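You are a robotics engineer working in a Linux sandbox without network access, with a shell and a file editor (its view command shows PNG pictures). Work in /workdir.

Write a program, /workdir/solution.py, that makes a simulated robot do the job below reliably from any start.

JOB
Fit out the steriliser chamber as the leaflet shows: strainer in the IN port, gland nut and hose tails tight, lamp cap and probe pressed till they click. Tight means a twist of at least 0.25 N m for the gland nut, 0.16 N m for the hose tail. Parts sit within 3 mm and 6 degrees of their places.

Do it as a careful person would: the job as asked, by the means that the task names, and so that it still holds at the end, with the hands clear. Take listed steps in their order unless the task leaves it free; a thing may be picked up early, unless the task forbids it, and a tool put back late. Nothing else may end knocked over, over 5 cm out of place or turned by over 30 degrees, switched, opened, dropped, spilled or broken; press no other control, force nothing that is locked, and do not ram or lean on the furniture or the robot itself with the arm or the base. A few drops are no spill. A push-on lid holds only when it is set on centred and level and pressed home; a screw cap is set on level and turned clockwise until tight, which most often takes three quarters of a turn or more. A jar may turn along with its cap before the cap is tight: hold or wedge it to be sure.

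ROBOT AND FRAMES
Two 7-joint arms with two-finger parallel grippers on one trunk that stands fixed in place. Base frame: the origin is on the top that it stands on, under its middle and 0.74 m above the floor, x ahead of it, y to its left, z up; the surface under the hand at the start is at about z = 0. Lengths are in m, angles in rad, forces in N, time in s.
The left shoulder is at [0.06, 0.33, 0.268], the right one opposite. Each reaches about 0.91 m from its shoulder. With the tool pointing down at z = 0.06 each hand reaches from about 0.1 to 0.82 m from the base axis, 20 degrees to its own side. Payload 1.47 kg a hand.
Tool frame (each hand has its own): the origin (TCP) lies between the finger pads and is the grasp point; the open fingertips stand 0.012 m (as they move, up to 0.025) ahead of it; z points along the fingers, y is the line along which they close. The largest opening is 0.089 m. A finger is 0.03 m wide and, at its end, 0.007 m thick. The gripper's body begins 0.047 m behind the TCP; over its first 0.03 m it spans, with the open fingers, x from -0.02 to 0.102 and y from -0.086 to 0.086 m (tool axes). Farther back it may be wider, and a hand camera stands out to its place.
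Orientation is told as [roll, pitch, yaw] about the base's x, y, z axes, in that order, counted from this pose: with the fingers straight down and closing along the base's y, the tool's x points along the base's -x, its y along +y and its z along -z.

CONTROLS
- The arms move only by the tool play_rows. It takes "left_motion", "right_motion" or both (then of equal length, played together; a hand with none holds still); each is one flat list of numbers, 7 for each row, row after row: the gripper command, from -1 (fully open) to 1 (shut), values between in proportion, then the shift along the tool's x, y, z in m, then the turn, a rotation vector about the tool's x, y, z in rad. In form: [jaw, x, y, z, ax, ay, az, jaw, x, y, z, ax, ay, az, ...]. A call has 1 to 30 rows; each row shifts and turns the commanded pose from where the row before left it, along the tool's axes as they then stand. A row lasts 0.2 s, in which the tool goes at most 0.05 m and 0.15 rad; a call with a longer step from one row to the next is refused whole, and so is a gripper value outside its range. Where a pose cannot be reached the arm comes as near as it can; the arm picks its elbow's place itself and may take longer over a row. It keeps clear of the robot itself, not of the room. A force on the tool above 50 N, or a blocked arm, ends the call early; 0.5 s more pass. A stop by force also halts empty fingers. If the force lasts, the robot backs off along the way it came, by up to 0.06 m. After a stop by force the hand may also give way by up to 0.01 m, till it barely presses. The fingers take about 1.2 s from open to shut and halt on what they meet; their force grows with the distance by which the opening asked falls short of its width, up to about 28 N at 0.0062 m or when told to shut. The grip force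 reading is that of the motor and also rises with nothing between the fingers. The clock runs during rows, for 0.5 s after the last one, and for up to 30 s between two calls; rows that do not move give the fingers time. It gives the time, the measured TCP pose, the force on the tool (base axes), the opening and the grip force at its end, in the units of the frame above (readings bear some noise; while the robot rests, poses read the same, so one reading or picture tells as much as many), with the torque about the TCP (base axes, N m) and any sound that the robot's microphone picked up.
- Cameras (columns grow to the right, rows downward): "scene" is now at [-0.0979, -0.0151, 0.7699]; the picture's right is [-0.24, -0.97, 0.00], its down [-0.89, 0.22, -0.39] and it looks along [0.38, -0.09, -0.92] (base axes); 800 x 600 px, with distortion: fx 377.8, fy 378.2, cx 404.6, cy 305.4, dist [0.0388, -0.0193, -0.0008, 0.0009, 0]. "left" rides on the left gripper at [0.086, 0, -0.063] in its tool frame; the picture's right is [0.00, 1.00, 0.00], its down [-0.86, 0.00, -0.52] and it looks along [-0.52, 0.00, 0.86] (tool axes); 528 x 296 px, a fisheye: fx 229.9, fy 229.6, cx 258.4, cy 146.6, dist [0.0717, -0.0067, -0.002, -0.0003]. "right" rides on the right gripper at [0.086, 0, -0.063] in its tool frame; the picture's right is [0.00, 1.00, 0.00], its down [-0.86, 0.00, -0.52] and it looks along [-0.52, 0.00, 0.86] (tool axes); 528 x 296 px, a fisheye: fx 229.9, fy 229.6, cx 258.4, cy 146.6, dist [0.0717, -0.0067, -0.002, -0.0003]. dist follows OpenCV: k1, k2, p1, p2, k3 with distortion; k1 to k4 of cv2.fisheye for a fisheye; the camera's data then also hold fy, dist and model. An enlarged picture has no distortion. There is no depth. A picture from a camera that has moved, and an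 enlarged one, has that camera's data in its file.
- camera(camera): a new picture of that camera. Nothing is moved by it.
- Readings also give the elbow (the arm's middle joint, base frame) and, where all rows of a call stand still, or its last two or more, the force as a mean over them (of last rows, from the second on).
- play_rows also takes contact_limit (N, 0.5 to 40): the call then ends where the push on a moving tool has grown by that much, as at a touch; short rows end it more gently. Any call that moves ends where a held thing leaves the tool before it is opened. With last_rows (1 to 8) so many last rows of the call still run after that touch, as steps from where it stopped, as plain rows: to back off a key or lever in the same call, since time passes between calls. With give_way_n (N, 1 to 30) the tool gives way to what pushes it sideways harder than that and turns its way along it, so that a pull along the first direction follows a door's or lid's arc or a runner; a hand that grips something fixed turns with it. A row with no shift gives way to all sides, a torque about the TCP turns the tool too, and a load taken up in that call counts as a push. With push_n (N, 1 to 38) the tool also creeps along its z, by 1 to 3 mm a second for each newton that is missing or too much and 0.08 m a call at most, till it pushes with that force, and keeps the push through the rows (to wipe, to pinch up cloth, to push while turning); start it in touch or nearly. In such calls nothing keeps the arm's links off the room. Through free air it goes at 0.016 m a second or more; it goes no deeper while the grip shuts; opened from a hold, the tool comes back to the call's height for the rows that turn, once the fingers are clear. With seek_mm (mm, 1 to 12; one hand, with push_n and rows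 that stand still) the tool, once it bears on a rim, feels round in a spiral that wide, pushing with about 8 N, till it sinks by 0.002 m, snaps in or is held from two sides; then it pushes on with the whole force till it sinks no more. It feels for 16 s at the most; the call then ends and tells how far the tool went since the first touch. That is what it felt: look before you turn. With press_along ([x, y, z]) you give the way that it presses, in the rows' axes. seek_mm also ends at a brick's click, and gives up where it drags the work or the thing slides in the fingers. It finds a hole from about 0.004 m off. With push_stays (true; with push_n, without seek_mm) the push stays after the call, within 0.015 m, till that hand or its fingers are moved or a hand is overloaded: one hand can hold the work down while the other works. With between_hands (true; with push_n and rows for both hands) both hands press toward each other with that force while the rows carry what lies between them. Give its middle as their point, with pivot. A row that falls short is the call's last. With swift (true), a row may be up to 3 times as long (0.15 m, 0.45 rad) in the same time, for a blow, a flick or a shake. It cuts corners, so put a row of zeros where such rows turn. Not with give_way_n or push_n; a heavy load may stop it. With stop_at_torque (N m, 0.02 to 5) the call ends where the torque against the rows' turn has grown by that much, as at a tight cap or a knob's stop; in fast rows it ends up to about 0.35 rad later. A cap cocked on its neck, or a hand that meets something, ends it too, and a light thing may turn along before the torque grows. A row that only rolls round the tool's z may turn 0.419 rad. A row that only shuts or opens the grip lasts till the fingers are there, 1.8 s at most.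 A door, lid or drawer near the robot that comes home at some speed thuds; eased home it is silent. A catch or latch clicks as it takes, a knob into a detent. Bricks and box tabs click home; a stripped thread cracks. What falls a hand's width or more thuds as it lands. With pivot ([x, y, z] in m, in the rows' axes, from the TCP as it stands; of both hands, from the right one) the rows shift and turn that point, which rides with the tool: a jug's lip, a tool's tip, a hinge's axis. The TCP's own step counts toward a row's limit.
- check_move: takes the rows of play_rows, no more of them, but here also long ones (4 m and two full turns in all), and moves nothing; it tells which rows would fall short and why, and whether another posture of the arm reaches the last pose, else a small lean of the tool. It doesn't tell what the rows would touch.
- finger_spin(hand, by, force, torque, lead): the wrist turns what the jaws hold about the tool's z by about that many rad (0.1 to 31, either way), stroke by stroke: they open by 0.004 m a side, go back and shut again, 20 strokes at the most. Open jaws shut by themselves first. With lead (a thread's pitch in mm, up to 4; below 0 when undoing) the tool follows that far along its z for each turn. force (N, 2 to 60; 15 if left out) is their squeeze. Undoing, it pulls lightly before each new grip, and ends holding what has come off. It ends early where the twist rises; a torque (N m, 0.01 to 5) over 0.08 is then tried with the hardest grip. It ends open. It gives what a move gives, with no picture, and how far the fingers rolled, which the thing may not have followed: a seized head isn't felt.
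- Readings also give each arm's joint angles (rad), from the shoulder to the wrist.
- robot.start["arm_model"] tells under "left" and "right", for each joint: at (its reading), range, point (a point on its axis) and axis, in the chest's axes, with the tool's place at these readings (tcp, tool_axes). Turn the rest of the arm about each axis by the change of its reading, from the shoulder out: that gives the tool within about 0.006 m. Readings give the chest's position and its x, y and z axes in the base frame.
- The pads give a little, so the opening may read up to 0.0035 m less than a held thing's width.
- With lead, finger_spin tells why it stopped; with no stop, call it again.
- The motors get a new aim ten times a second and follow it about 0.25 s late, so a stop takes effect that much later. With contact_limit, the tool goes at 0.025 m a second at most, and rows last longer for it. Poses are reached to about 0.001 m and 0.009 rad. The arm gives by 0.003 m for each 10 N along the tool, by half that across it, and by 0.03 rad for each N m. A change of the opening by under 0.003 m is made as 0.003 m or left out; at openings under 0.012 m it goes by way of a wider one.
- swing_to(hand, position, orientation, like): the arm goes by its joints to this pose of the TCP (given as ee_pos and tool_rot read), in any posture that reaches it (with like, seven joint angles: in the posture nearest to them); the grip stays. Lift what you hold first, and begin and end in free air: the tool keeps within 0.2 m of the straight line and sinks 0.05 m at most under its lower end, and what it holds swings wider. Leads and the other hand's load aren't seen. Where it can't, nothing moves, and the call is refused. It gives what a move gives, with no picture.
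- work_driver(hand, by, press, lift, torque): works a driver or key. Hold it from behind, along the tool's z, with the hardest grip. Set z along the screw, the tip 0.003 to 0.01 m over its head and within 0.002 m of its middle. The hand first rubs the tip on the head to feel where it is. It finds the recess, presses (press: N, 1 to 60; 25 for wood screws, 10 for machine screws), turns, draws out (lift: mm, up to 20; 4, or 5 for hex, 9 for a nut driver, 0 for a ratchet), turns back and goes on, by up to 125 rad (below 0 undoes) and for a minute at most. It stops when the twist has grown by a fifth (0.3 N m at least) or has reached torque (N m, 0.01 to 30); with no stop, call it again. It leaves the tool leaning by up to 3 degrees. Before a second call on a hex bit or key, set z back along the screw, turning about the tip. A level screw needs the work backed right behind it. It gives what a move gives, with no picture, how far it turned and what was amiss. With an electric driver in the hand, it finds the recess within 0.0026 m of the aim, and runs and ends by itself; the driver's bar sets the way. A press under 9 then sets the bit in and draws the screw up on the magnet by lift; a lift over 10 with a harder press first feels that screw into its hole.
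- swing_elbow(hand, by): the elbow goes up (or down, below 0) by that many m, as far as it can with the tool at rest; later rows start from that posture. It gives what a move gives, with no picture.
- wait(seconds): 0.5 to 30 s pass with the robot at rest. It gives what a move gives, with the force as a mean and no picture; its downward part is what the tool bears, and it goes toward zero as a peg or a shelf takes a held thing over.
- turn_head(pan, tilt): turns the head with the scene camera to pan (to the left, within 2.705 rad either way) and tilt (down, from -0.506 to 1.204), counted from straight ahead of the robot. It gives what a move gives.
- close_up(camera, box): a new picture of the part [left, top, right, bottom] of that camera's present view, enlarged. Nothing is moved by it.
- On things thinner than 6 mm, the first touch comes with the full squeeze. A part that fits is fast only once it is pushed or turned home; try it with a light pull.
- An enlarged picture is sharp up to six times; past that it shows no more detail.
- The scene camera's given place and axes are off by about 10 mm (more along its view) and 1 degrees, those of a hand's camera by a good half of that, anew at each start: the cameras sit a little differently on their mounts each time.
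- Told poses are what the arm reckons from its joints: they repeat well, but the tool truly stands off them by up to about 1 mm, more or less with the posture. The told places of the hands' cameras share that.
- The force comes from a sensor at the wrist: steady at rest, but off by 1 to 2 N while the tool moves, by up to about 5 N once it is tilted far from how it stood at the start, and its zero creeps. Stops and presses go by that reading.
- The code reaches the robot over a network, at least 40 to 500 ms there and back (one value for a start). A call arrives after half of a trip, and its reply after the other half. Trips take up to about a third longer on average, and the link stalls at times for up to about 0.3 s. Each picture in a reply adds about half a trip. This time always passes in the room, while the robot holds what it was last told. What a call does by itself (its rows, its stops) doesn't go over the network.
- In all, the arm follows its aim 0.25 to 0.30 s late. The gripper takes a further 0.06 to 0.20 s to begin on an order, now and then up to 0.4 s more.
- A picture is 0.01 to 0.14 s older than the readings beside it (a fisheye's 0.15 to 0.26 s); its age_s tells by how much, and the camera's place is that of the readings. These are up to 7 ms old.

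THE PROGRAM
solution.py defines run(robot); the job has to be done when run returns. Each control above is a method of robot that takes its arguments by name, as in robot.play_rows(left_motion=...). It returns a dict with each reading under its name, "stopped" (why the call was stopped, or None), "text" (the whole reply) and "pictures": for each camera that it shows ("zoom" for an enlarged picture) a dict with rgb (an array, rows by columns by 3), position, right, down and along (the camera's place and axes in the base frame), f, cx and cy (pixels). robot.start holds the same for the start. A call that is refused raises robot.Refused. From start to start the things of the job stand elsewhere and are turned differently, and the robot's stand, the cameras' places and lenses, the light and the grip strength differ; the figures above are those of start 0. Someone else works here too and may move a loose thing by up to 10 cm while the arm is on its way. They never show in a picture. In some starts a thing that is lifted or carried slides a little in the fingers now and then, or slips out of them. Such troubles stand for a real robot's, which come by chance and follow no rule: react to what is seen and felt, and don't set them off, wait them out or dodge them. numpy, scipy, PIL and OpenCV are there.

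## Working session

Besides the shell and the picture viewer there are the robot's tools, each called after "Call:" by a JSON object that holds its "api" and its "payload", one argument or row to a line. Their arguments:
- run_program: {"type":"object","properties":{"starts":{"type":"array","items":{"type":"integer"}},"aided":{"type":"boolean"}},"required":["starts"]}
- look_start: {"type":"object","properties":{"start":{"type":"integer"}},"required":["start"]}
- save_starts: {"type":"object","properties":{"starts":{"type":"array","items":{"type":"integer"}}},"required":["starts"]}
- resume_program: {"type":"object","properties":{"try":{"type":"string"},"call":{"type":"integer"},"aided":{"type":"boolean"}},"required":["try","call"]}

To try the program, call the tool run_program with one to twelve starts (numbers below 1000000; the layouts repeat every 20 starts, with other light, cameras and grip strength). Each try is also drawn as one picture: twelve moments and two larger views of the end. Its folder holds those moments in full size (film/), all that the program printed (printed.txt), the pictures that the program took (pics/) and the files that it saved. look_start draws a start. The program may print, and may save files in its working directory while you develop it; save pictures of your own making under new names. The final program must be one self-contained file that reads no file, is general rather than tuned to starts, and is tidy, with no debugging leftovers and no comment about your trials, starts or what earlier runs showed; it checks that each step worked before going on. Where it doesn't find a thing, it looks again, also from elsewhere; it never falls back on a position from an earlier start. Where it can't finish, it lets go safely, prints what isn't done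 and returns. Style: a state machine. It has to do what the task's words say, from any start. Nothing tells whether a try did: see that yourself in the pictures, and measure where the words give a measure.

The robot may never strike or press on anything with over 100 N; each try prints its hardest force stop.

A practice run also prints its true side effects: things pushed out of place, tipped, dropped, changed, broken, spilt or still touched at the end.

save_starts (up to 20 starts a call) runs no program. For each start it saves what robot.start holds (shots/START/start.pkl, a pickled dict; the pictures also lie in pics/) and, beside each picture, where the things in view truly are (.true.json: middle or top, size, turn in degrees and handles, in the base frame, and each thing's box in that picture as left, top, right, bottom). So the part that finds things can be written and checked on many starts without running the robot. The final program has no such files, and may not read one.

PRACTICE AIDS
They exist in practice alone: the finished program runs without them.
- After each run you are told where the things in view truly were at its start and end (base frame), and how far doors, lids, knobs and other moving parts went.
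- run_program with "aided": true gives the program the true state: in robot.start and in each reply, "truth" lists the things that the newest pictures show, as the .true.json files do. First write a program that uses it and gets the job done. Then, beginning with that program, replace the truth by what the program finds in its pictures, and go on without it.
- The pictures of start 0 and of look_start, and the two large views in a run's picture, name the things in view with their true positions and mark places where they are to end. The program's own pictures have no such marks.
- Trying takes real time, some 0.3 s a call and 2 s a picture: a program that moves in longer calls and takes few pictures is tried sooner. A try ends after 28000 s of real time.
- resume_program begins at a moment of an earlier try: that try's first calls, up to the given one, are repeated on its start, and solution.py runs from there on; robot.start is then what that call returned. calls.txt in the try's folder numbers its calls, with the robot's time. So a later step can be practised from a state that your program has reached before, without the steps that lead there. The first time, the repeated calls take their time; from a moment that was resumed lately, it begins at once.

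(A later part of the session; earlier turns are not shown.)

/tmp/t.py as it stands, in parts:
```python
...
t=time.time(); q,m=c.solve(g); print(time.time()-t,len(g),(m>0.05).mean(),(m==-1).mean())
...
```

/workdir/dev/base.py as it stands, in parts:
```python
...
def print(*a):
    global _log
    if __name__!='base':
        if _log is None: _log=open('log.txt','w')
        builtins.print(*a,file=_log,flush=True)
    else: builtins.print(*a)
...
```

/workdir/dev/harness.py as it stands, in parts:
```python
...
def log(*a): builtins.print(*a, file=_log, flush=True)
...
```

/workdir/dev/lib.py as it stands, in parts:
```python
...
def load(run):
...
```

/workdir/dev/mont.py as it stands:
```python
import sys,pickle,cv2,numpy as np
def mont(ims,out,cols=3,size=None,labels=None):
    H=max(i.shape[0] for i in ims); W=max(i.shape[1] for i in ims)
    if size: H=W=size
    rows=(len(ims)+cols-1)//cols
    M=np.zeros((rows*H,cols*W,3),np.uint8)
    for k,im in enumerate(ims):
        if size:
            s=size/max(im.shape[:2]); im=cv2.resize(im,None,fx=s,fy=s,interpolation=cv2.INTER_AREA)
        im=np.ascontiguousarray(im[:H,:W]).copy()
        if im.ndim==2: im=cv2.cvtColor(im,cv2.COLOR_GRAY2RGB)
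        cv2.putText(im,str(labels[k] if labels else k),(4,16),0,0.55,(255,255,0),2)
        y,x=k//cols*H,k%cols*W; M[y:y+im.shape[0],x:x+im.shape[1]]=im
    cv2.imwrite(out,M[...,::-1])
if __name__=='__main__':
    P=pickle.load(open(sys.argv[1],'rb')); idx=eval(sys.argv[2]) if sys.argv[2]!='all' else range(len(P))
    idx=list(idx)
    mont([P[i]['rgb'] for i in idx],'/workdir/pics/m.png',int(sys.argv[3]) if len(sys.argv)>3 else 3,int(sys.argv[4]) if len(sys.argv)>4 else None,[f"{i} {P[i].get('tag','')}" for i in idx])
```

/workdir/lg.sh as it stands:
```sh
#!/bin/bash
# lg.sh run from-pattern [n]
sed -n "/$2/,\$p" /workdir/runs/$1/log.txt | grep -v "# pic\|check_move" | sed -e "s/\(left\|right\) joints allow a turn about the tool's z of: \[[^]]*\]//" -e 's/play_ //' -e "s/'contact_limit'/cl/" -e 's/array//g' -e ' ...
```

```bash
cd /workdir; cat runs/013_start5/calls.txt | sed -n 26,34p; ls runs/013_start5 | head -30; cat > dev/sw.py <<'E'
from lib import *
import re,ast
for st in (0,1,3,5,6,7):
    L=open(f'../runs/013_start{st}/log.txt').read().split('\n'); last=None
    for i,l in enumerate(L):
        if 'REFUSED' in l:
            prev=[x for x in L[:i] if ' p [' in x and 'w 0.' in x]
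            plan=[x for x in L[:i] if x.startswith('PLAN')][-1]
            h=L[i+1].split()[2][0]
            prev=[x for x in prev if re.search(r'(swing|play_) '+h,x)][-1]
            key=re.search(r' p (\[.*?\] \[.*?\])',prev).group(1)
            if last==plan: continue
            last=plan; print(st,l.split()[1],key,'w',re.search(r' w (\S+)',prev).group(1),'|',plan[5:])
E
cd dev; python3 sw.py
```

```text
26 49.0 s swing_to
27 51.0 s play_rows
28 54.1 s swing_to
29 55.7 s wait
30 56.0 s camera
31 57.0 s camera
32 58.1 s camera
33 59.2 s camera
34 60.2 s camera
calls.txt
cp_119.pkl
cp_193.pkl
cp_219.pkl
cp_223.pkl
cp_249.pkl
cp_26.pkl
cp_287.pkl
cp_291.pkl
cp_331.pkl
cp_380.pkl
cp_436.pkl
cp_74.pkl
cp_78.pkl
film
film.png
log.txt
pics
pics.pkl
printed.txt
solution.py
0 351 [331.4, -223.4, 88.9] [-0.005, 1.011, -1.766] w 0.032 | hose tail right tilt -0.56 cost 2.4 fits False take [ 332.4 -220.7   28.6] put [ 343.3 -387.5   30.8]
0 430 [462.0, 290.5, 282.3] [-0.127, -0.26, 2.519] w 0.0515 | hose tail left tilt 1.02 cost 2.0 fits False take [188.5 -85.3  31.5] put [ 404.7 -355.9   27.8]
0 434 [295.7, 78.3, 287.1] [0.004, -0.01, 1.817] w 0.0515 | hose tail left tilt 1.02 cost 1.9 fits False take [188.5 -85.3  31.5] put [ 404.7 -355.9   27.8]
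0 437 [295.7, 78.3, 287.1] [0.004, -0.01, 1.817] w 0.0515 | hose tail left tilt 1.02 cost 1.8 fits False take [188.5 -85.3  31.5] put [ 404.7 -355.9   27.8]
0 455 [399.7, 337.8, 369.5] [0.004, 0.852, -2.984] w 0.0392 | temperature probe right tilt -0.72 cost 2.2 fits True take [398.5 338.1  29.9] put [251.9 -54.7  81.2]
0 459 [399.7, 337.8, 369.5] [0.004, 0.852, -2.984] w 0.0392 | temperature probe right tilt -0.72 cost 2.0 fits True take [398.5 338.1  29.9] put [251.9 -54.7  81.2]
1 454 [485.7, -105.4, 246.4] [-0.698, -0.464, 2.026] w 0.0521 | hose tail right tilt 1.02 cost 2.9 fits False take [ 310.4 -361.2   31.5] put [ 367.9 -406.3   27.8]
1 457 [485.7, -105.4, 246.4] [-0.698, -0.464, 2.026] w 0.0521 | hose tail right tilt 1.02 cost 2.8 fits False take [ 310.4 -361.2   31.5] put [ 367.9 -406.3   27.8]
3 509 [168.1, 36.2, 91.1] [-0.002, -0.552, -3.016] w 0.0188 | temperature probe left tilt 1.02 cost 1.9 fits True take [167.5  36.8  31.2] put [291.7 -77.6  77.1]
3 517 [497.2, -249.7, 385.2] [0.0, 0.0, -2.859] w 0.0404 | temperature probe right tilt 1.02 cost 1.9 fits True take [152.2  48.5  31.2] put [293.8 -61.1  77.1]
3 520 [497.2, -249.7, 385.2] [0.0, 0.0, -2.859] w 0.0404 | temperature probe right tilt 1.02 cost 1.7 fits True take [152.2  48.5  31.2] put [293.8 -61.1  77.1]
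5 29 [509.2, -271.3, 264.8] [-0.002, -0.002, 2.349] w 0.0416 | quartz sleeve right tilt 0.0 cost 1.8 fits True take [194.  188.  120.4] put [ 319.9 -170.3  132.4]
5 32 [509.2, -271.3, 264.8] [-0.002, -0.002, 2.349] w 0.0416 | quartz sleeve right tilt 0.0 cost 1.6 fits True take [194.  188.  120.4] put [ 319.9 -170.3  132.4]
5 392 [214.5, -335.7, 91.7] [0.0, -0.548, 2.445] w 0.0319 | hose tail right tilt 1.02 cost 2.4 fits False take [ 215.7 -335.    31.5] put [ 233.7 -532.1   27.8]
5 397 [214.8, -335.7, 91.5] [0.0, -0.548, 2.447] w 0.0524 | hose tail right tilt -0.62 cost 2.3 fits False take [ 173.5 -299.    30.8] put [ 267.7 -480.    30.8]
6 57 [321.9, -21.6, 162.7] [0.005, 0.002, -2.615] w 0.0529 | sleeve seal left tilt 0.0 cost 1.5 fits True take [ 225.  -236.    25.9] put [322.2 -21.2 131.9]
6 79 [321.7, -21.2, 212.8] [0.005, 0.003, -2.615] w 0.0699 | gland nut left tilt 0.0 cost 1.4 fits True take [ 241.  -320.    26.6] put [322.2 -21.2 124.6]
6 228 [52.4, -137.6, 91.4] [-0.002, -0.55, -2.69] w 0.0321 | hose tail left tilt 1.02 cost 1.8 fits False take [  52.3 -136.8   31.5] put [ 372.1 -366.3   27.8]
6 311 [407.7, -208.2, 91.1] [0.0, -0.55, 1.764] w 0.0321 | hose tail right tilt 1.02 cost 2.3 fits False take [ 407.  -206.7   31.5] put [ 435.9 -435.3   27.8]
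7 30 [500.4, -274.3, 385.3] [0.0, 0.0, -2.883] w 0.0422 | quartz sleeve right tilt 0.0 cost 1.9 fits True take [213.  226.  120.4] put [321.4 -70.9 132.4]
7 33 [500.4, -274.3, 385.3] [0.0, 0.0, -2.883] w 0.0422 | quartz sleeve right tilt 0.0 cost 1.7 fits True take [213.  226.  120.4] put [321.4 -70.9 132.4]
7 326 [373.5, -399.3, 91.4] [0.0, -0.552, -0.529] w 0.0307 | hose tail right tilt 1.02 cost 2.3 fits False take [ 375.7 -397.4   31.5] put [ 440.  -455.8   27.8]
7 390 [489.8, 261.9, 294.3] [-0.009, -0.127, 2.924] w 0.0514 | hose tail left tilt 1.32 cost 1.6 fits False take [ 162.1 -150.2   30.2] put [135.1 -71.5  30.2]
7 393 [489.8, 261.9, 294.3] [-0.009, -0.127, 2.924] w 0.0514 | hose tail left tilt 1.02 cost 2.9 fits False take [ 169.2 -164.3   38.3] put [ 299.8 -288.3   27.8]
7 421 [314.4, 98.1, 288.0] [-0.005, 0.0, -2.133] w 0.0189 | temperature probe left tilt 1.02 cost 2.2 fits True take [336.  278.4  31.2] put [244.5 -81.3  77.1]
```

```bash
cd /workdir; ./lg.sh 013_start0 "LOCATE sleeve seal" 14; echo; ./lg.sh 013_start1 "LOCATE sleeve seal" 24; echo; ./lg.sh 013_start5 "LOCATE sleeve seal" 75 260
```

```text
LOCATE sleeve seal [0.57 0.7 ] [164.8 11.8 4. ] err (([ 0.8,-0.2, 0. ]),-90.0,0) bearing 0.0
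 # 60 98.4 l (1,[0.6,-0.6,10.0],[0.0,0.0,0.0]) p [165.1,12.0,76.1] [-0.002,-0.002,2.094] F [0.2,-0.1,0.4] T [0.03,0.03,0.02] w 0.0528 0.1 
 # 61 101.8 l (13,[0.0,0.0,50.0],[0.0,0.0,0.0]) {cl: 4.0} p [164.7,11.5,26.7] [-0.002,-0.002,2.096] F [0.0,-0.1,0.2] T [0.02,0.0,0.01] w 0.0528 0.1 
 # 62 103.4 l (1,[0.0,0.0,0.0],[0.0,0.0,0.0]) p [164.6,11.6,26.6] [-0.002,-0.002,2.094] F [0.1,0.1,0.1] T [-0.01,0.0,0.01] w 0.0381 0.0 
 # 63 104.8 l (1,[0.0,0.0,0.0],[0.0,0.0,0.0]) p [164.7,11.6,26.6] [-0.002,-0.002,2.094] F [0.1,-0.2,0.4] T [0.03,-0.01,0.01] w 0.0312 0.3 
 # 64 106.2 l (3,[0.0,0.0,-60.0],[0.0,0.0,0.0]) p [164.5,11.4,86.4] [-0.002,0.0,2.095] F [-0.1,0.1,0.0] T [0.01,-0.02,0.0] w 0.0312 0.7 
SETBACK empty
PLAN sleeve seal left tilt 0.0 cost 1.2 fits True take [164. 12. 25.9] put [320.1 -72.3 131.9]
 # 68 110.0 l (1,[0.0,0.0,0.0],[0.0,0.0,0.0]) p [164.9,11.8,86.9] [-0.002,-0.002,2.095] F [0.1,0.0,0.1] T [0.0,0.0,0.0] w 0.0528 0.1 
 # 70 111.3 l (1,[-0.6,0.6,0.0],[0.0,0.0,0.0]) p [164.1,12.0,87.1] [-0.002,-0.002,2.095] F [0.2,-0.2,0.1] T [0.04,0.02,0.01] w 0.0528 0.1 
LOCATE sleeve seal [0.09 0.03] [180.9 22.8 4. ] err (([16.9,10.8, 0. ]),-90.0,0) bearing 0.0
 CHEAT
 # 73 114.0 l (1,[0.0,0.0,10.0],[0.0,0.0,0.0]) p [163.9,11.9,76.1] [-0.002,-0.002,2.096] F [0.3,-0.1,0.1] T [0.03,0.02,0.01] w 0.0528 0.0 
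 # 74 117.7 l (13,[0.0,0.0,50.0],[0.0,0.0,0.0]) {cl: 4.0} p [163.7,11.9,30.0] [-0.004,-0.002,2.096] F [-0.2,-0.1,1.3] T [0.06,-0.03,0.02] w 0.0528 0.1 | stopped in row 13 (left hand): TOUCH

LOCATE sleeve seal [0.67 0.73] [198.6 -51.3 4. ] err (([-0.4, 1.7, 0. ]),-15.0,0) bearing 0.0
 # 61 88.3 l (1,[-1.8,-0.1,10.0],[0.0,0.0,0.0]) p [198.3,-51.4,76.1] [0.0,0.0,1.833] F [0.7,-0.1,-0.7] T [0.02,0.11,0.01] w 0.0532 0.1 
 # 62 91.6 l (13,[0.0,0.0,50.0],[0.0,0.0,0.0]) {cl: 4.0} p [198.9,-51.2,26.9] [0.0,0.0,1.833] F [0.4,-0.5,-0.7] T [0.07,0.07,0.01] w 0.0532 0.1 
 # 63 93.0 l (1,[0.0,0.0,0.0],[0.0,0.0,0.0]) p [198.9,-51.1,26.8] [0.0,0.0,1.833] F [0.4,-0.4,-0.7] T [0.07,0.06,0.0] w 0.038 0.1 
 # 64 94.1 l (1,[0.0,0.0,0.0],[0.0,0.0,0.0]) p [198.9,-51.2,26.9] [0.0,0.0,1.833] F [0.0,-0.3,0.4] T [0.05,0.07,0.0] w 0.0304 1.0 
 # 65 95.4 l (3,[0.0,0.0,-60.0],[0.0,0.0,0.0]) p [198.7,-51.4,86.9] [0.0,0.002,1.833] F [0.5,-0.2,-0.5] T [0.03,0.07,0.01] w 0.0304 0.0 
SETBACK empty
PLAN sleeve seal left tilt 0.0 cost 1.3 fits True take [197. -53. 25.9] put [369.9 -18.1 131.9]
 # 69 98.7 l (1,[0.0,0.0,0.0],[0.0,0.0,0.0]) p [198.4,-51.3,86.8] [0.0,0.0,1.833] F [0.5,-0.2,-0.6] T [0.03,0.07,0.01] w 0.0532 0.0 
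 # 71 99.8 l (1,[1.3,2.0,0.0],[0.0,0.0,0.0]) p [197.1,-53.3,86.7] [0.0,0.0,1.831] F [0.0,-0.2,-0.5] T [0.04,0.0,0.0] w 0.0532 0.1 
LOCATE sleeve seal [0.68 0.73] [196.6 -51.4 4. ] err (([-0.4, 1.6, 0. ]),-15.0,0) bearing 0.0
 # 74 102.1 l (1,[-1.6,-0.0,10.0],[0.0,0.0,0.0]) p [196.5,-51.0,76.5] [0.0,0.0,1.833] F [0.2,0.1,-0.2] T [-0.01,0.03,0.01] w 0.0532 0.0 
 # 75 105.4 l (13,[0.0,0.0,50.0],[0.0,0.0,0.0]) {cl: 4.0} p [196.7,-51.4,27.3] [0.0,0.0,1.833] F [0.3,0.0,-0.3] T [0.0,0.05,0.0] w 0.0532 0.0 
 # 76 106.8 l (1,[0.0,0.0,0.0],[0.0,0.0,0.0]) p [196.6,-51.5,27.3] [0.0,0.0,1.833] F [0.4,0.0,-0.2] T [0.0,0.05,0.0] w 0.0384 0.1 
 # 77 108.2 l (1,[0.0,0.0,0.0],[0.0,0.0,0.0]) p [196.6,-51.5,27.3] [0.0,0.0,1.833] F [0.4,0.0,-0.2] T [0.0,0.06,0.0] w 0.0308 0.9 
 # 78 109.5 l (3,[0.0,0.0,-60.0],[0.0,0.0,0.0]) p [196.0,-51.2,87.4] [0.0,0.002,1.833] F [0.4,-0.4,-0.5] T [0.06,0.06,0.0] w 0.0304 0.1 
SETBACK empty
PLAN sleeve seal left tilt 0.0 cost 1.3 fits True take [197. -53. 25.9] put [369.9 -18.1 131.9]
 # 82 112.8 l (1,[0.0,0.0,0.0],[0.0,0.0,0.0]) p [196.2,-51.3,87.1] [0.0,0.0,1.833] F [0.3,-0.2,-0.4] T [0.03,0.04,0.0] w 0.0532 0.1 
 # 84 114.3 l (3,[1.6,0.1,0.0],[0.0,0.0,-0.26]) p [197.0,-52.7,86.7] [0.0,0.0,2.094] F [-0.1,-0.1,-0.5] T [0.01,-0.01,0.0] w 0.0532 0.1 
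LOCATE sleeve seal [0.06 0.04] [214.3 -48.2 4. ] err (([17.3, 4.8, 0. ]),-15.0,0) bearing 0.0
 CHEAT
 # 87 116.7 l (1,[0.0,0.0,10.0],[0.0,0.0,0.0]) p [196.8,-52.5,77.6] [0.0,0.0,2.092] F [0.1,-0.2,0.1] T [0.02,0.02,0.0] w 0.0532 0.2 
 # 88 120.2 l (13,[0.0,0.0,50.0],[0.0,0.0,0.0]) {cl: 4.0} p [197.1,-52.7,30.4] [-0.002,0.0,2.092] F [0.0,0.4,1.1] T [0.03,0.05,0.02] w 0.0532 0.9 | stopped in row 13 (left hand): TOUCH

LOCATE sleeve seal [0.64 0.78] [ 332.9 -496.3 4. ] err (([-1.1,-0.3, 0. ]),28.0,0) bearing 0.0
 # 54 77.2 r (1,[-0.5,1.0,10.0],[0.0,0.0,0.0]) p [332.3,-496.2,76.0] [0.0,-0.002,2.353] F [0.0,-0.1,0.0] T [0.02,0.03,0.01] w 0.0528 0.0 
 # 55 80.6 r (13,[0.0,0.0,50.0],[0.0,0.0,0.0]) {cl: 4.0} p [332.4,-496.3,26.6] [-0.002,-0.002,2.353] F [0.3,0.0,0.2] T [-0.02,0.06,0.0] w 0.0528 0.1 
 # 56 82.1 r (1,[0.0,0.0,0.0],[0.0,0.0,0.0]) p [332.6,-496.4,26.6] [-0.002,0.0,2.353] F [0.3,0.0,0.2] T [-0.03,0.06,0.0] w 0.0376 0.0 
 # 57 83.3 r (1,[0.0,0.0,0.0],[0.0,0.0,0.0]) p [332.7,-496.4,26.7] [-0.002,0.0,2.353] F [0.7,-0.1,0.7] T [-0.01,0.06,0.0] w 0.0312 1.6 
 # 58 84.8 r (3,[0.0,0.0,-60.0],[0.0,0.0,0.0]) p [332.3,-496.1,87.1] [-0.002,0.002,2.353] F [0.1,0.1,0.2] T [-0.02,0.01,0.01] w 0.0312 1.3 
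 # 61 88.9 swing r p [319.5,-170.3,156.6] [-0.002,0.002,2.353] F [0.4,-0.3,0.3] T [0.04,0.05,0.0] w 0.0312 1.1 
 # 62 90.0 r (1,[0.0,0.0,-15.0],[0.0,0.0,0.0]) p [319.3,-170.2,171.2] [-0.004,0.0,2.353] F [0.3,-0.2,0.2] T [0.03,0.04,0.0] w 0.0312 0.8 
MEASURE seal over the sleeve mouth-nominal [-0.7 0.2 0.2] foot-mouth [ 0.4 -0.3 26.7] axis [ 0.002 -0.005 1. ] hold [ 0.3 -0. 26. ] est-true (([-0.4, 0.6, 4.9]),0)
 # 65 92.8 r (1,[0.0,0.0,15.0],[0.0,0.0,0.0]) p [319.7,-170.7,155.7] [-0.002,-0.002,2.353] F [0.2,0.0,0.3] T [-0.01,0.03,0.0] w 0.0312 1.3 
MEASURE seal over the sleeve mouth-nominal [-0.7 0.4 0.2] foot-mouth [ 0.4 -0.8 11.6] axis [ 0.001 -0.004 1. ] hold [ 0.1 -0. 26. ] est-true (([-0.3, 1.3, 3.9]),0)
sleeve {'name': 'quartz sleeve','centre': [0.194,0.188,0.056],'size': [0.022,0.022,0.1],'yaw': -55.0,'tilt': 0,'foot_top_z': [0.006,0.106]}
 # 68 95.8 r (1,[-0.9,0.2,7.7],[0.0,0.0,-0.0]) p [319.3,-170.0,148.5] [-0.002,-0.002,2.353] F [0.2,-0.1,0.1] T [0.02,0.01,-0.01] w 0.0312 1.1 
MEASURE seal over the sleeve mouth-nominal [-0.9 0.7 0. ] foot-mouth [ 0.5 -0.5 4.4] axis [ 0.003 -0.006 1. ] hold [ 0.3 -0.1 26.1] est-true (([-0.4, 0.9, 4.4]),0)
 # 71 98.6 r (1,[-0.6,-0.0,1.2],[-0.0,0.0,-0.0]) p [318.6,-169.4,147.4] [-0.002,-0.002,2.353] F [0.3,0.0,0.4] T [-0.01,0.04,0.0] w 0.0312 1.3 
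 # 72 99.7 r (1,[-0.0,-0.0,3.5],[0.0,0.0,0.0]) {cl: 4.0} p [318.7,-169.5,143.2] [-0.002,-0.002,2.353] F [0.2,0.0,0.3] T [-0.01,0.02,-0.03] w 0.0312 1.5 
FOOT [ -0.1 -0. 117.1]
TRUE {'name': 'sleeve seal','centre': [0.319,-0.17,0.117],'size': [0.033,0.033,0.008],'yaw': 29.0,'tilt': 0,'foot_top_z': [0.113,0.121]}
CHECKPOINT in seal over the sleeve 74
 # 75 102.9 r (1,[0.0,0.0,0.0],[0.0,0.0,0.0]) p [318.7,-169.5,143.2] [-0.002,-0.002,2.353] F [0.1,0.0,0.3] T [-0.01,0.01,-0.02] w 0.0411 0.1 
 # 76 104.1 r (2,[0.1,0.0,-30.0],[0.0,0.0,0.0]) p [318.7,-169.2,173.9] [0.0,0.003,2.353] F [0.2,0.2,0.0] T [-0.03,0.01,-0.02] w 0.0411 0.0 
TRUE {'name': 'sleeve seal','centre': [0.321,-0.177,0.109],'size': [0.033,0.033,0.008],'yaw': 42.0,'tilt': 0,'foot_top_z': [0.105,0.113]}
CHECKPOINT done seal over the sleeve 78
PLAN gland nut right tilt 0.0 cost 1.4 fits True take [ 332. -324. 26.6] put [ 319.9 -170.3 124.6]
 # 79 107.9 r (1,[0.0,0.0,0.0],[0.0,0.0,0.0]) p [318.6,-169.3,173.5] [0.002,0.003,2.353] F [0.1,0.3,0.1] T [-0.05,0.0,-0.02] w 0.07 0.1 
 # 80 109.6 swing r p [331.5,-323.7,86.1] [0.0,-0.003,1.829] F [0.3,0.3,0.0] T [-0.06,0.04,0.0] w 0.07 0.1 
LOCATE gland nut [0.58 0.58] [ 331.3 -324.2 11. ] err (([-0.7,-0.2, 0. ]),-142.0,0) bearing 0.0
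 # 83 112.5 r (1,[-0.0,0.7,10.0],[0.0,0.0,0.0]) p [330.8,-324.0,76.9] [0.0,-0.002,1.831] F [0.2,0.3,0.2] T [-0.05,0.03,0.01] w 0.07 0.0 
 # 84 115.9 r (13,[0.0,0.0,50.0],[0.0,0.0,0.0]) {cl: 4.0} p [331.0,-323.5,27.0] [0.0,-0.002,1.831] F [0.4,0.2,0.2] T [-0.03,0.06,0.01] w 0.07 0.1 
 # 85 118.1 r (1,[0.0,0.0,0.0],[0.0,0.0,0.0]) p [331.7,-324.1,27.0] [0.0,-0.002,1.831] F [0.1,0.0,0.3] T [0.0,0.02,0.0] w 0.0495 16.5 
 # 86 119.4 r (2,[0.0,0.0,-60.0],[0.0,0.0,0.0]) p [331.1,-324.0,87.0] [0.0,-0.002,1.831] F [0.2,0.0,0.0] T [-0.01,0.04,-0.01] w 0.0495 17.0 
 # 90 123.0 r (4,[0.0,0.0,-100.0],[0.0,0.0,0.0]) p [331.1,-324.4,181.5] [-0.004,-0.004,1.831] F [-0.2,-0.2,0.9] T [0.02,-0.02,-0.01] w 0.0436 0.0 | heard: thud | stopped in row 4 (right hand): the held thing left the tool; the commanded pose is now the measure
SETBACK the right hand was stopped: stopped in row 4 (right hand): the held thing left the tool; the commanded pose is now the measured one
 # 91 124.4 r (1,[0.0,0.0,0.0],[0.0,0.0,0.0]) p [331.0,-324.5,181.5] [-0.006,-0.004,1.831] F [0.0,0.1,0.1] T [-0.01,0.0,0.0] w 0.0605 0.1 
PLAN gland nut right tilt 0.0 cost 1.0 fits True take [ 370. -321. 26.6] put [ 319.9 -170.3 124.6]
 # 94 127.8 r (1,[0.0,0.0,0.0],[0.0,0.0,0.0]) p [331.0,-324.5,181.5] [-0.006,-0.004,1.831] F [0.0,0.0,0.1] T [0.0,0.0,0.01] w 0.0704 0.0 
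 # 95 129.5 swing r p [369.9,-320.9,86.6] [0.004,-0.003,2.093] F [0.0,-0.1,0.1] T [0.0,-0.02,-0.01] w 0.0704 0.1 
LOCATE gland nut [0.59 0.6 ] [ 369.4 -321.5 11. ] err (([-0.6,-0.5, 0. ]),-150.0,0) bearing 0.0
 # 98 132.3 r (1,[0.2,0.8,10.0],[0.0,0.0,0.0]) p [369.6,-321.9,76.7] [0.002,-0.002,2.091] F [0.3,0.2,0.2] T [-0.02,0.04,0.0] w 0.0704 0.1 
 # 99 135.8 r (13,[0.0,0.0,50.0],[0.0,0.0,0.0]) {cl: 4.0} p [369.6,-321.8,27.0] [0.003,-0.004,2.092] F [0.1,0.0,0.3] T [0.0,0.02,0.0] w 0.0704 0.1 
 # 100 138.0 r (1,[0.0,0.0,0.0],[0.0,0.0,0.0]) p [369.7,-321.8,27.2] [0.002,-0.002,2.092] F [0.0,0.0,0.6] T [0.0,0.0,0.0] w 0.0499 17.1 
 # 101 139.2 r (2,[0.0,0.0,-60.0],[0.0,0.0,0.0]) p [368.9,-321.7,87.5] [0.002,-0.002,2.092] F [0.6,0.2,-0.4] T [-0.03,0.07,-0.01] w 0.0499 17.2 
 # 105 143.0 r (4,[0.0,0.0,-100.0],[0.0,0.0,0.0]) p [368.8,-322.0,187.3] [0.004,-0.002,2.091] F [0.4,0.3,-0.3] T [-0.05,0.06,0.0] w 0.0499 16.9 
 # 106 144.6 swing r p [319.4,-170.0,156.0] [0.0,-0.003,2.885] F [0.1,0.0,0.0] T [0.0,0.01,0.0] w 0.0499 16.6 
 # 107 145.7 r (1,[0.0,0.0,-15.0],[0.0,0.0,0.0]) p [319.5,-170.1,172.1] [0.0,-0.003,2.881] F [0.0,0.1,-0.3] T [-0.02,-0.01,0.0] w 0.0499 16.1 
MEASURE gland nut tight mouth-nominal [-0.8 0.6 0.1] foot-mouth [ 0.1 -0.4 26.9] axis [ 0.008 -0.002 1. ] hold [-0.1 -0.1 26.7] est-true (([ 0.3,-0.1, 0. ]),0)
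 # 110 148.6 r (1,[0.0,0.0,15.0],[0.0,0.0,0.0]) p [319.9,-169.9,157.0] [0.0,-0.003,2.881] F [0.0,0.2,-0.1] T [-0.03,0.0,-0.01] w 0.0499 16.4 
MEASURE gland nut tight mouth-nominal [-0.6 0.2 0.2] foot-mouth [ 0.2 0.3 11.8] axis [ 0.01 -0.003 1. ] hold [-0.2 -0.1 26.7] est-true (([ 0.6, 0.2,-0. ]),0)
 # 113 151.5 r (1,[-0.7,0.0,7.7],[-0.0,0.01,0.0]) p [319.2,-170.3,148.8] [0.002,0.005,2.881] F [0.0,0.0,-0.1] T [0.0,-0.01,0.0] w 0.0499 16.5 
MEASURE gland nut tight mouth-nominal [-0.5 0.1 0.1] foot-mouth [-0.5 -0.2 4. ] axis [0.004 0.001 1. ] hold [-0.3 -0.1 26.8] est-true (([-0. , 0.7, 0.1]),0)
 # 116 154.5 r (1,[0.2,0.1,1.0],[0.0,0.0,0.0]) p [319.2,-170.2,147.4] [0.002,0.005,2.881] F [0.1,-0.1,-0.1] T [0.02,0.01,0.0] w 0.0499 17.0 
 # 117 156.1 r (6,[-0.2,-0.0,23.0],[0.0,0.0,0.0]) {cl: 4.0} p [319.0,-170.5,139.8] [0.002,0.005,2.881] F [-0.3,-0.1,0.6] T [-0.03,0.0,0.0] w 0.0499 16.6 | stopped in row 4 (right hand): TOUCH
FOOT [ -0.6 -0.3 113. ]
TRUE {'name': 'gland nut','centre': [0.319,-0.17,0.124],'size': [0.05,0.05,0.022],'yaw': -105.0,'tilt': 0,'foot_top_z': [0.113,0.135]}
CHECKPOINT in gland nut tight 119
 # 120 159.1 r (2,[-0.0,-0.0,4.0],[0.0,0.0,0.0]) {cl: 5} p [319.0,-170.4,139.8] [0.002,0.005,2.881] F [-0.3,0.0,0.4] T [-0.04,0.01,-0.01] w 0.0499 16.0 | stopped in row 2 (right hand): TOUCH
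FOOT [ -0.6 -0.2 113. ]
window -3.1 2.0
 # 121 162.8 r (14,[0.0,-0.0,0.6],[0.0,-0.0,2.0]) {'stop_at_torque': 0.18} p [319.4,-169.8,139.9] [-0.007,-0.002,0.882] F [0.1,0.1,-0.2] T [-0.02,0.02,0.0] w 0.0499 16.2 
turned 2.0
window -3.1 0.2
 # 122 164.1 r (1,[0.0,0.0,0.0],[0.0,0.0,0.0]) p [319.5,-169.9,139.8] [-0.005,-0.002,0.882] F [0.1,0.1,0.0] T [-0.03,0.01,0.0] w 0.0581 0.1 
TRUE {'name': 'gland nut','centre': [0.318,-0.171,0.12],'size': [0.05,0.05,0.022],'yaw': 143.0,'tilt': 14,'foot_top_z': [0.102,0.139]}
 # 125 168.2 r (7,[0.0,0.0,0.0],[-0.0,-0.0,-2.8]) p [319.0,-170.0,140.1] [0.007,0.003,-2.604] F [0.2,-0.1,0.2] T [0.01,0.02,-0.01] w 0.0581 0.1 
 # 126 169.7 r (1,[0.0,0.0,0.0],[0.0,0.0,0.0]) p [319.3,-170.0,140.6] [0.007,0.005,-2.602] F [0.3,0.0,0.8] T [-0.03,-0.01,-0.01] w 0.0508 21.3 
 # 127 174.8 r (21,[0.0,-0.0,1.0],[0.0,-0.0,3.0]) {'stop_at_torque': 0.18} p [319.1,-170.1,139.6] [-0.007,-0.007,0.677] F [0.0,0.2,0.2] T [-0.04,0.0,0.0] w 0.0495 15.5 
turned 5.0
window -3.1 0.1
 # 128 176.2 r (1,[0.0,0.0,0.0],[0.0,0.0,0.0]) p [319.4,-170.1,139.6] [-0.007,-0.005,0.679] F [0.2,0.1,0.0] T [-0.04,0.03,0.0] w 0.0576 0.1 
 # 129 178.7 r (8,[0.0,0.0,0.0],[0.0,0.0,-2.9]) p [319.1,-170.2,139.3] [0.009,0.007,-2.702] F [-0.1,0.1,0.1] T [-0.02,-0.01,-0.01] w 0.0576 0.0 
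 # 130 180.7 r (1,[0.0,0.0,0.0],[0.0,0.0,0.0]) p [319.1,-170.2,139.5] [0.007,0.009,-2.707] F [-0.2,0.0,0.3] T [0.0,-0.02,-0.01] w 0.0488 16.1 
 # 131 185.8 r (21,[0.0,-0.0,1.0],[-0.0,-0.0,3.0]) {'stop_at_torque': 0.18} p [320.5,-169.9,139.0] [-0.005,-0.012,0.571] F [5.2,2.2,0.0] T [0.04,-0.07,0.04] w 0.0484 14.5 
turned 8.0
window -3.1 0.0
 # 132 187.5 r (1,[0.0,0.0,0.0],[0.0,0.0,0.0]) p [320.5,-169.9,138.9] [-0.005,-0.012,0.569] F [0.1,0.0,0.0] T [-0.01,0.02,0.0] w 0.0576 0.0 
```

```bash
cd /workdir/dev; python3 - <<'E'
from lib import *
ims=[];labs=[]
for r,n in (('013_start0',4),('013_start1',6),('013_start5',6)):
    P=load(r); idx=[i for i,p in enumerate(P) if p['tag'].startswith('seal') and p['rgb'].shape[:2]==(528,528) or (p['tag'].startswith('seal') and 'model' not in p)][:n]
    for i in idx:
        ims.append((255*(P[i]['rgb']/255.)**0.75).astype(np.uint8)); labs.append(f"{r[-1]}/{i} {P[i]['tag'].split('>')[-1][:8]}")
        print(labs[-1],[(t['centre'],t['tilt'],t['size']) for t in P[i]['truth'] if t['name']=='sleeve seal'])
mont(ims,'../pics/m.png',4,380,labs)
E
```

```text
0/14 locate [([0.164, 0.012, 0.004], 0, [0.033, 0.033, 0.008])]
0/15 bring []
0/17 locate []
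0/19 locate []
1/14 locate [([0.199, -0.053, 0.004], 0, [0.033, 0.033, 0.008])]
1/15 bring [([0.197, -0.053, 0.004], 0, [0.033, 0.033, 0.008])]
1/17 locate [([0.197, -0.053, 0.004], 0, [0.033, 0.033, 0.008])]
1/18 bring []
1/20 locate []
1/22 locate []
5/15 locate [([0.334, -0.496, 0.004], 0, [0.033, 0.033, 0.008])]
5/16 bring [([0.333, -0.497, 0.062], 0, [0.033, 0.033, 0.008])]
5/17 measure [([0.32, -0.171, 0.144], 0, [0.033, 0.033, 0.008])]
5/18 measure [([0.32, -0.172, 0.13], 0, [0.033, 0.033, 0.008])]
5/19 measure [([0.32, -0.171, 0.122], 0, [0.033, 0.033, 0.008])]
5/20 look_at [([0.319, -0.17, 0.117], 0, [0.033, 0.033, 0.008])]
```

View /workdir/pics/m.png

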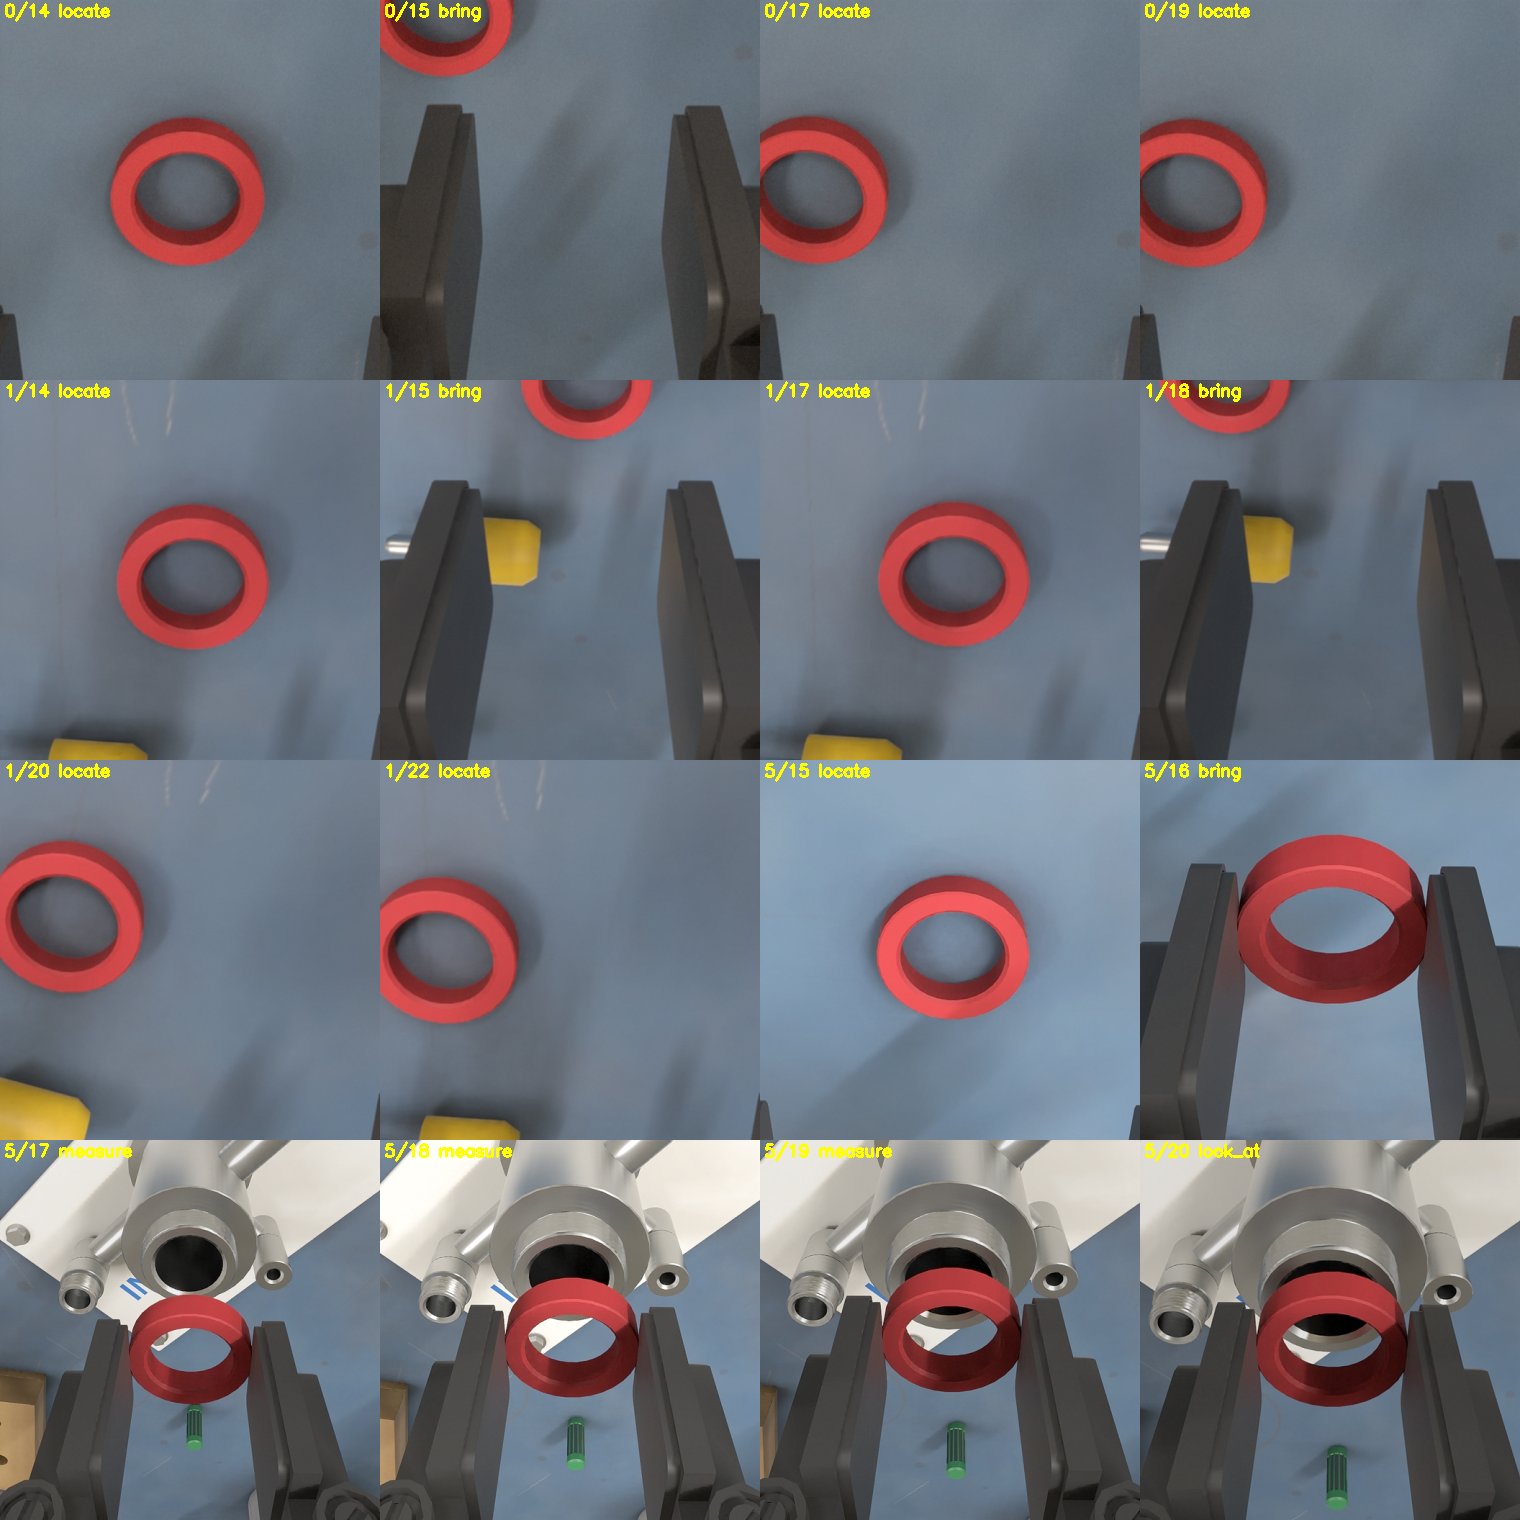

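```bash
cd /workdir; grep -n "grip\|TRUE\|   [0-9]" runs/005_start0/printed.txt | cut -c1-260 | tail -12; cd dev; python3 - <<'E'
from lib import *
P=pickle.load(open('../runs/005_start0/pics.pkl','rb'))
print([(i,p['tag'],p['state']['right_grip_width']) for i,p in enumerate(P)])
mont([p['rgb'] for p in P[-4:]],'../pics/m.png',4,380)
E
```

```text
9:grip left 0.016 0.0221 20.8 t 15.8
11:go left [0.315 0.234 0.25 ] err [ 0.1 -0.3  0.2] [-0.     0.002 -0.002] F [0.2, -0.2, -0.5] q [2.122, -1.716, -0.75, 2.438, -0.972, 2.187, -2.99] t 17.8
17:    27.7 stopped in row 25 (left hand): the force on the tool changed by as much as was asked; the commanded pose now lies on the row's line, as far along as the tool got p [0.3208, -0.0718, 0.1394] rot [-0.002, 0.001, -1.402] F [0.1, 0.0, 0.7] T [0.04, 0.0
19:grip left 0.04 0.04 0.0 t 29.5
22:    TRUE quartz sleeve [0.321, -0.07, 0.068] -82.0 0 [0.018, 0.118]
24:go right [ 0.28 -0.2   0.25] err [-1.  -0.2 -0.9] [-0.002  0.001 -0.004] F [-0.1, 0.0, 0.2] q [0.63, -0.794, -0.073, 2.628, -0.056, 1.309, -1.545] t 36.4
26:grip right 0.05 0.0499 0.2 t 41.5
30:grip right 0.031 0.0312 0.1 t 46.1
31:grip right 0.028 0.0269 1.7 t 47.3
38:    54.6 stopped in row 8 (right hand): the force on the tool changed by as much as was asked; the commanded pose now lies on the row's line, as far along as the tool got p [0.3201, -0.0717, 0.1399] rot [-0.007, -0.005, -1.007] F [-0.1, 0.2, 0.2] T [0.0, -0
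40:    TRUE quartz sleeve [0.321, -0.07, 0.068] -84.0 1 [0.018, 0.118]
41:    TRUE sleeve seal [0.319, -0.07, 0.121] -81.0 9 [0.114, 0.129]
[(0, 'sleeve', 0.0888), (1, 'held', 0.0888), (2, 'held', 0.0888), (3, 'over', 0.0888), (4, 'in', 0.0888), (5, 'in', 0.0888), (6, 'seal', 0.0499), (7, 'held', 0.0269), (8, 'over', 0.0269), (9, 'on', 0.0269)]
```

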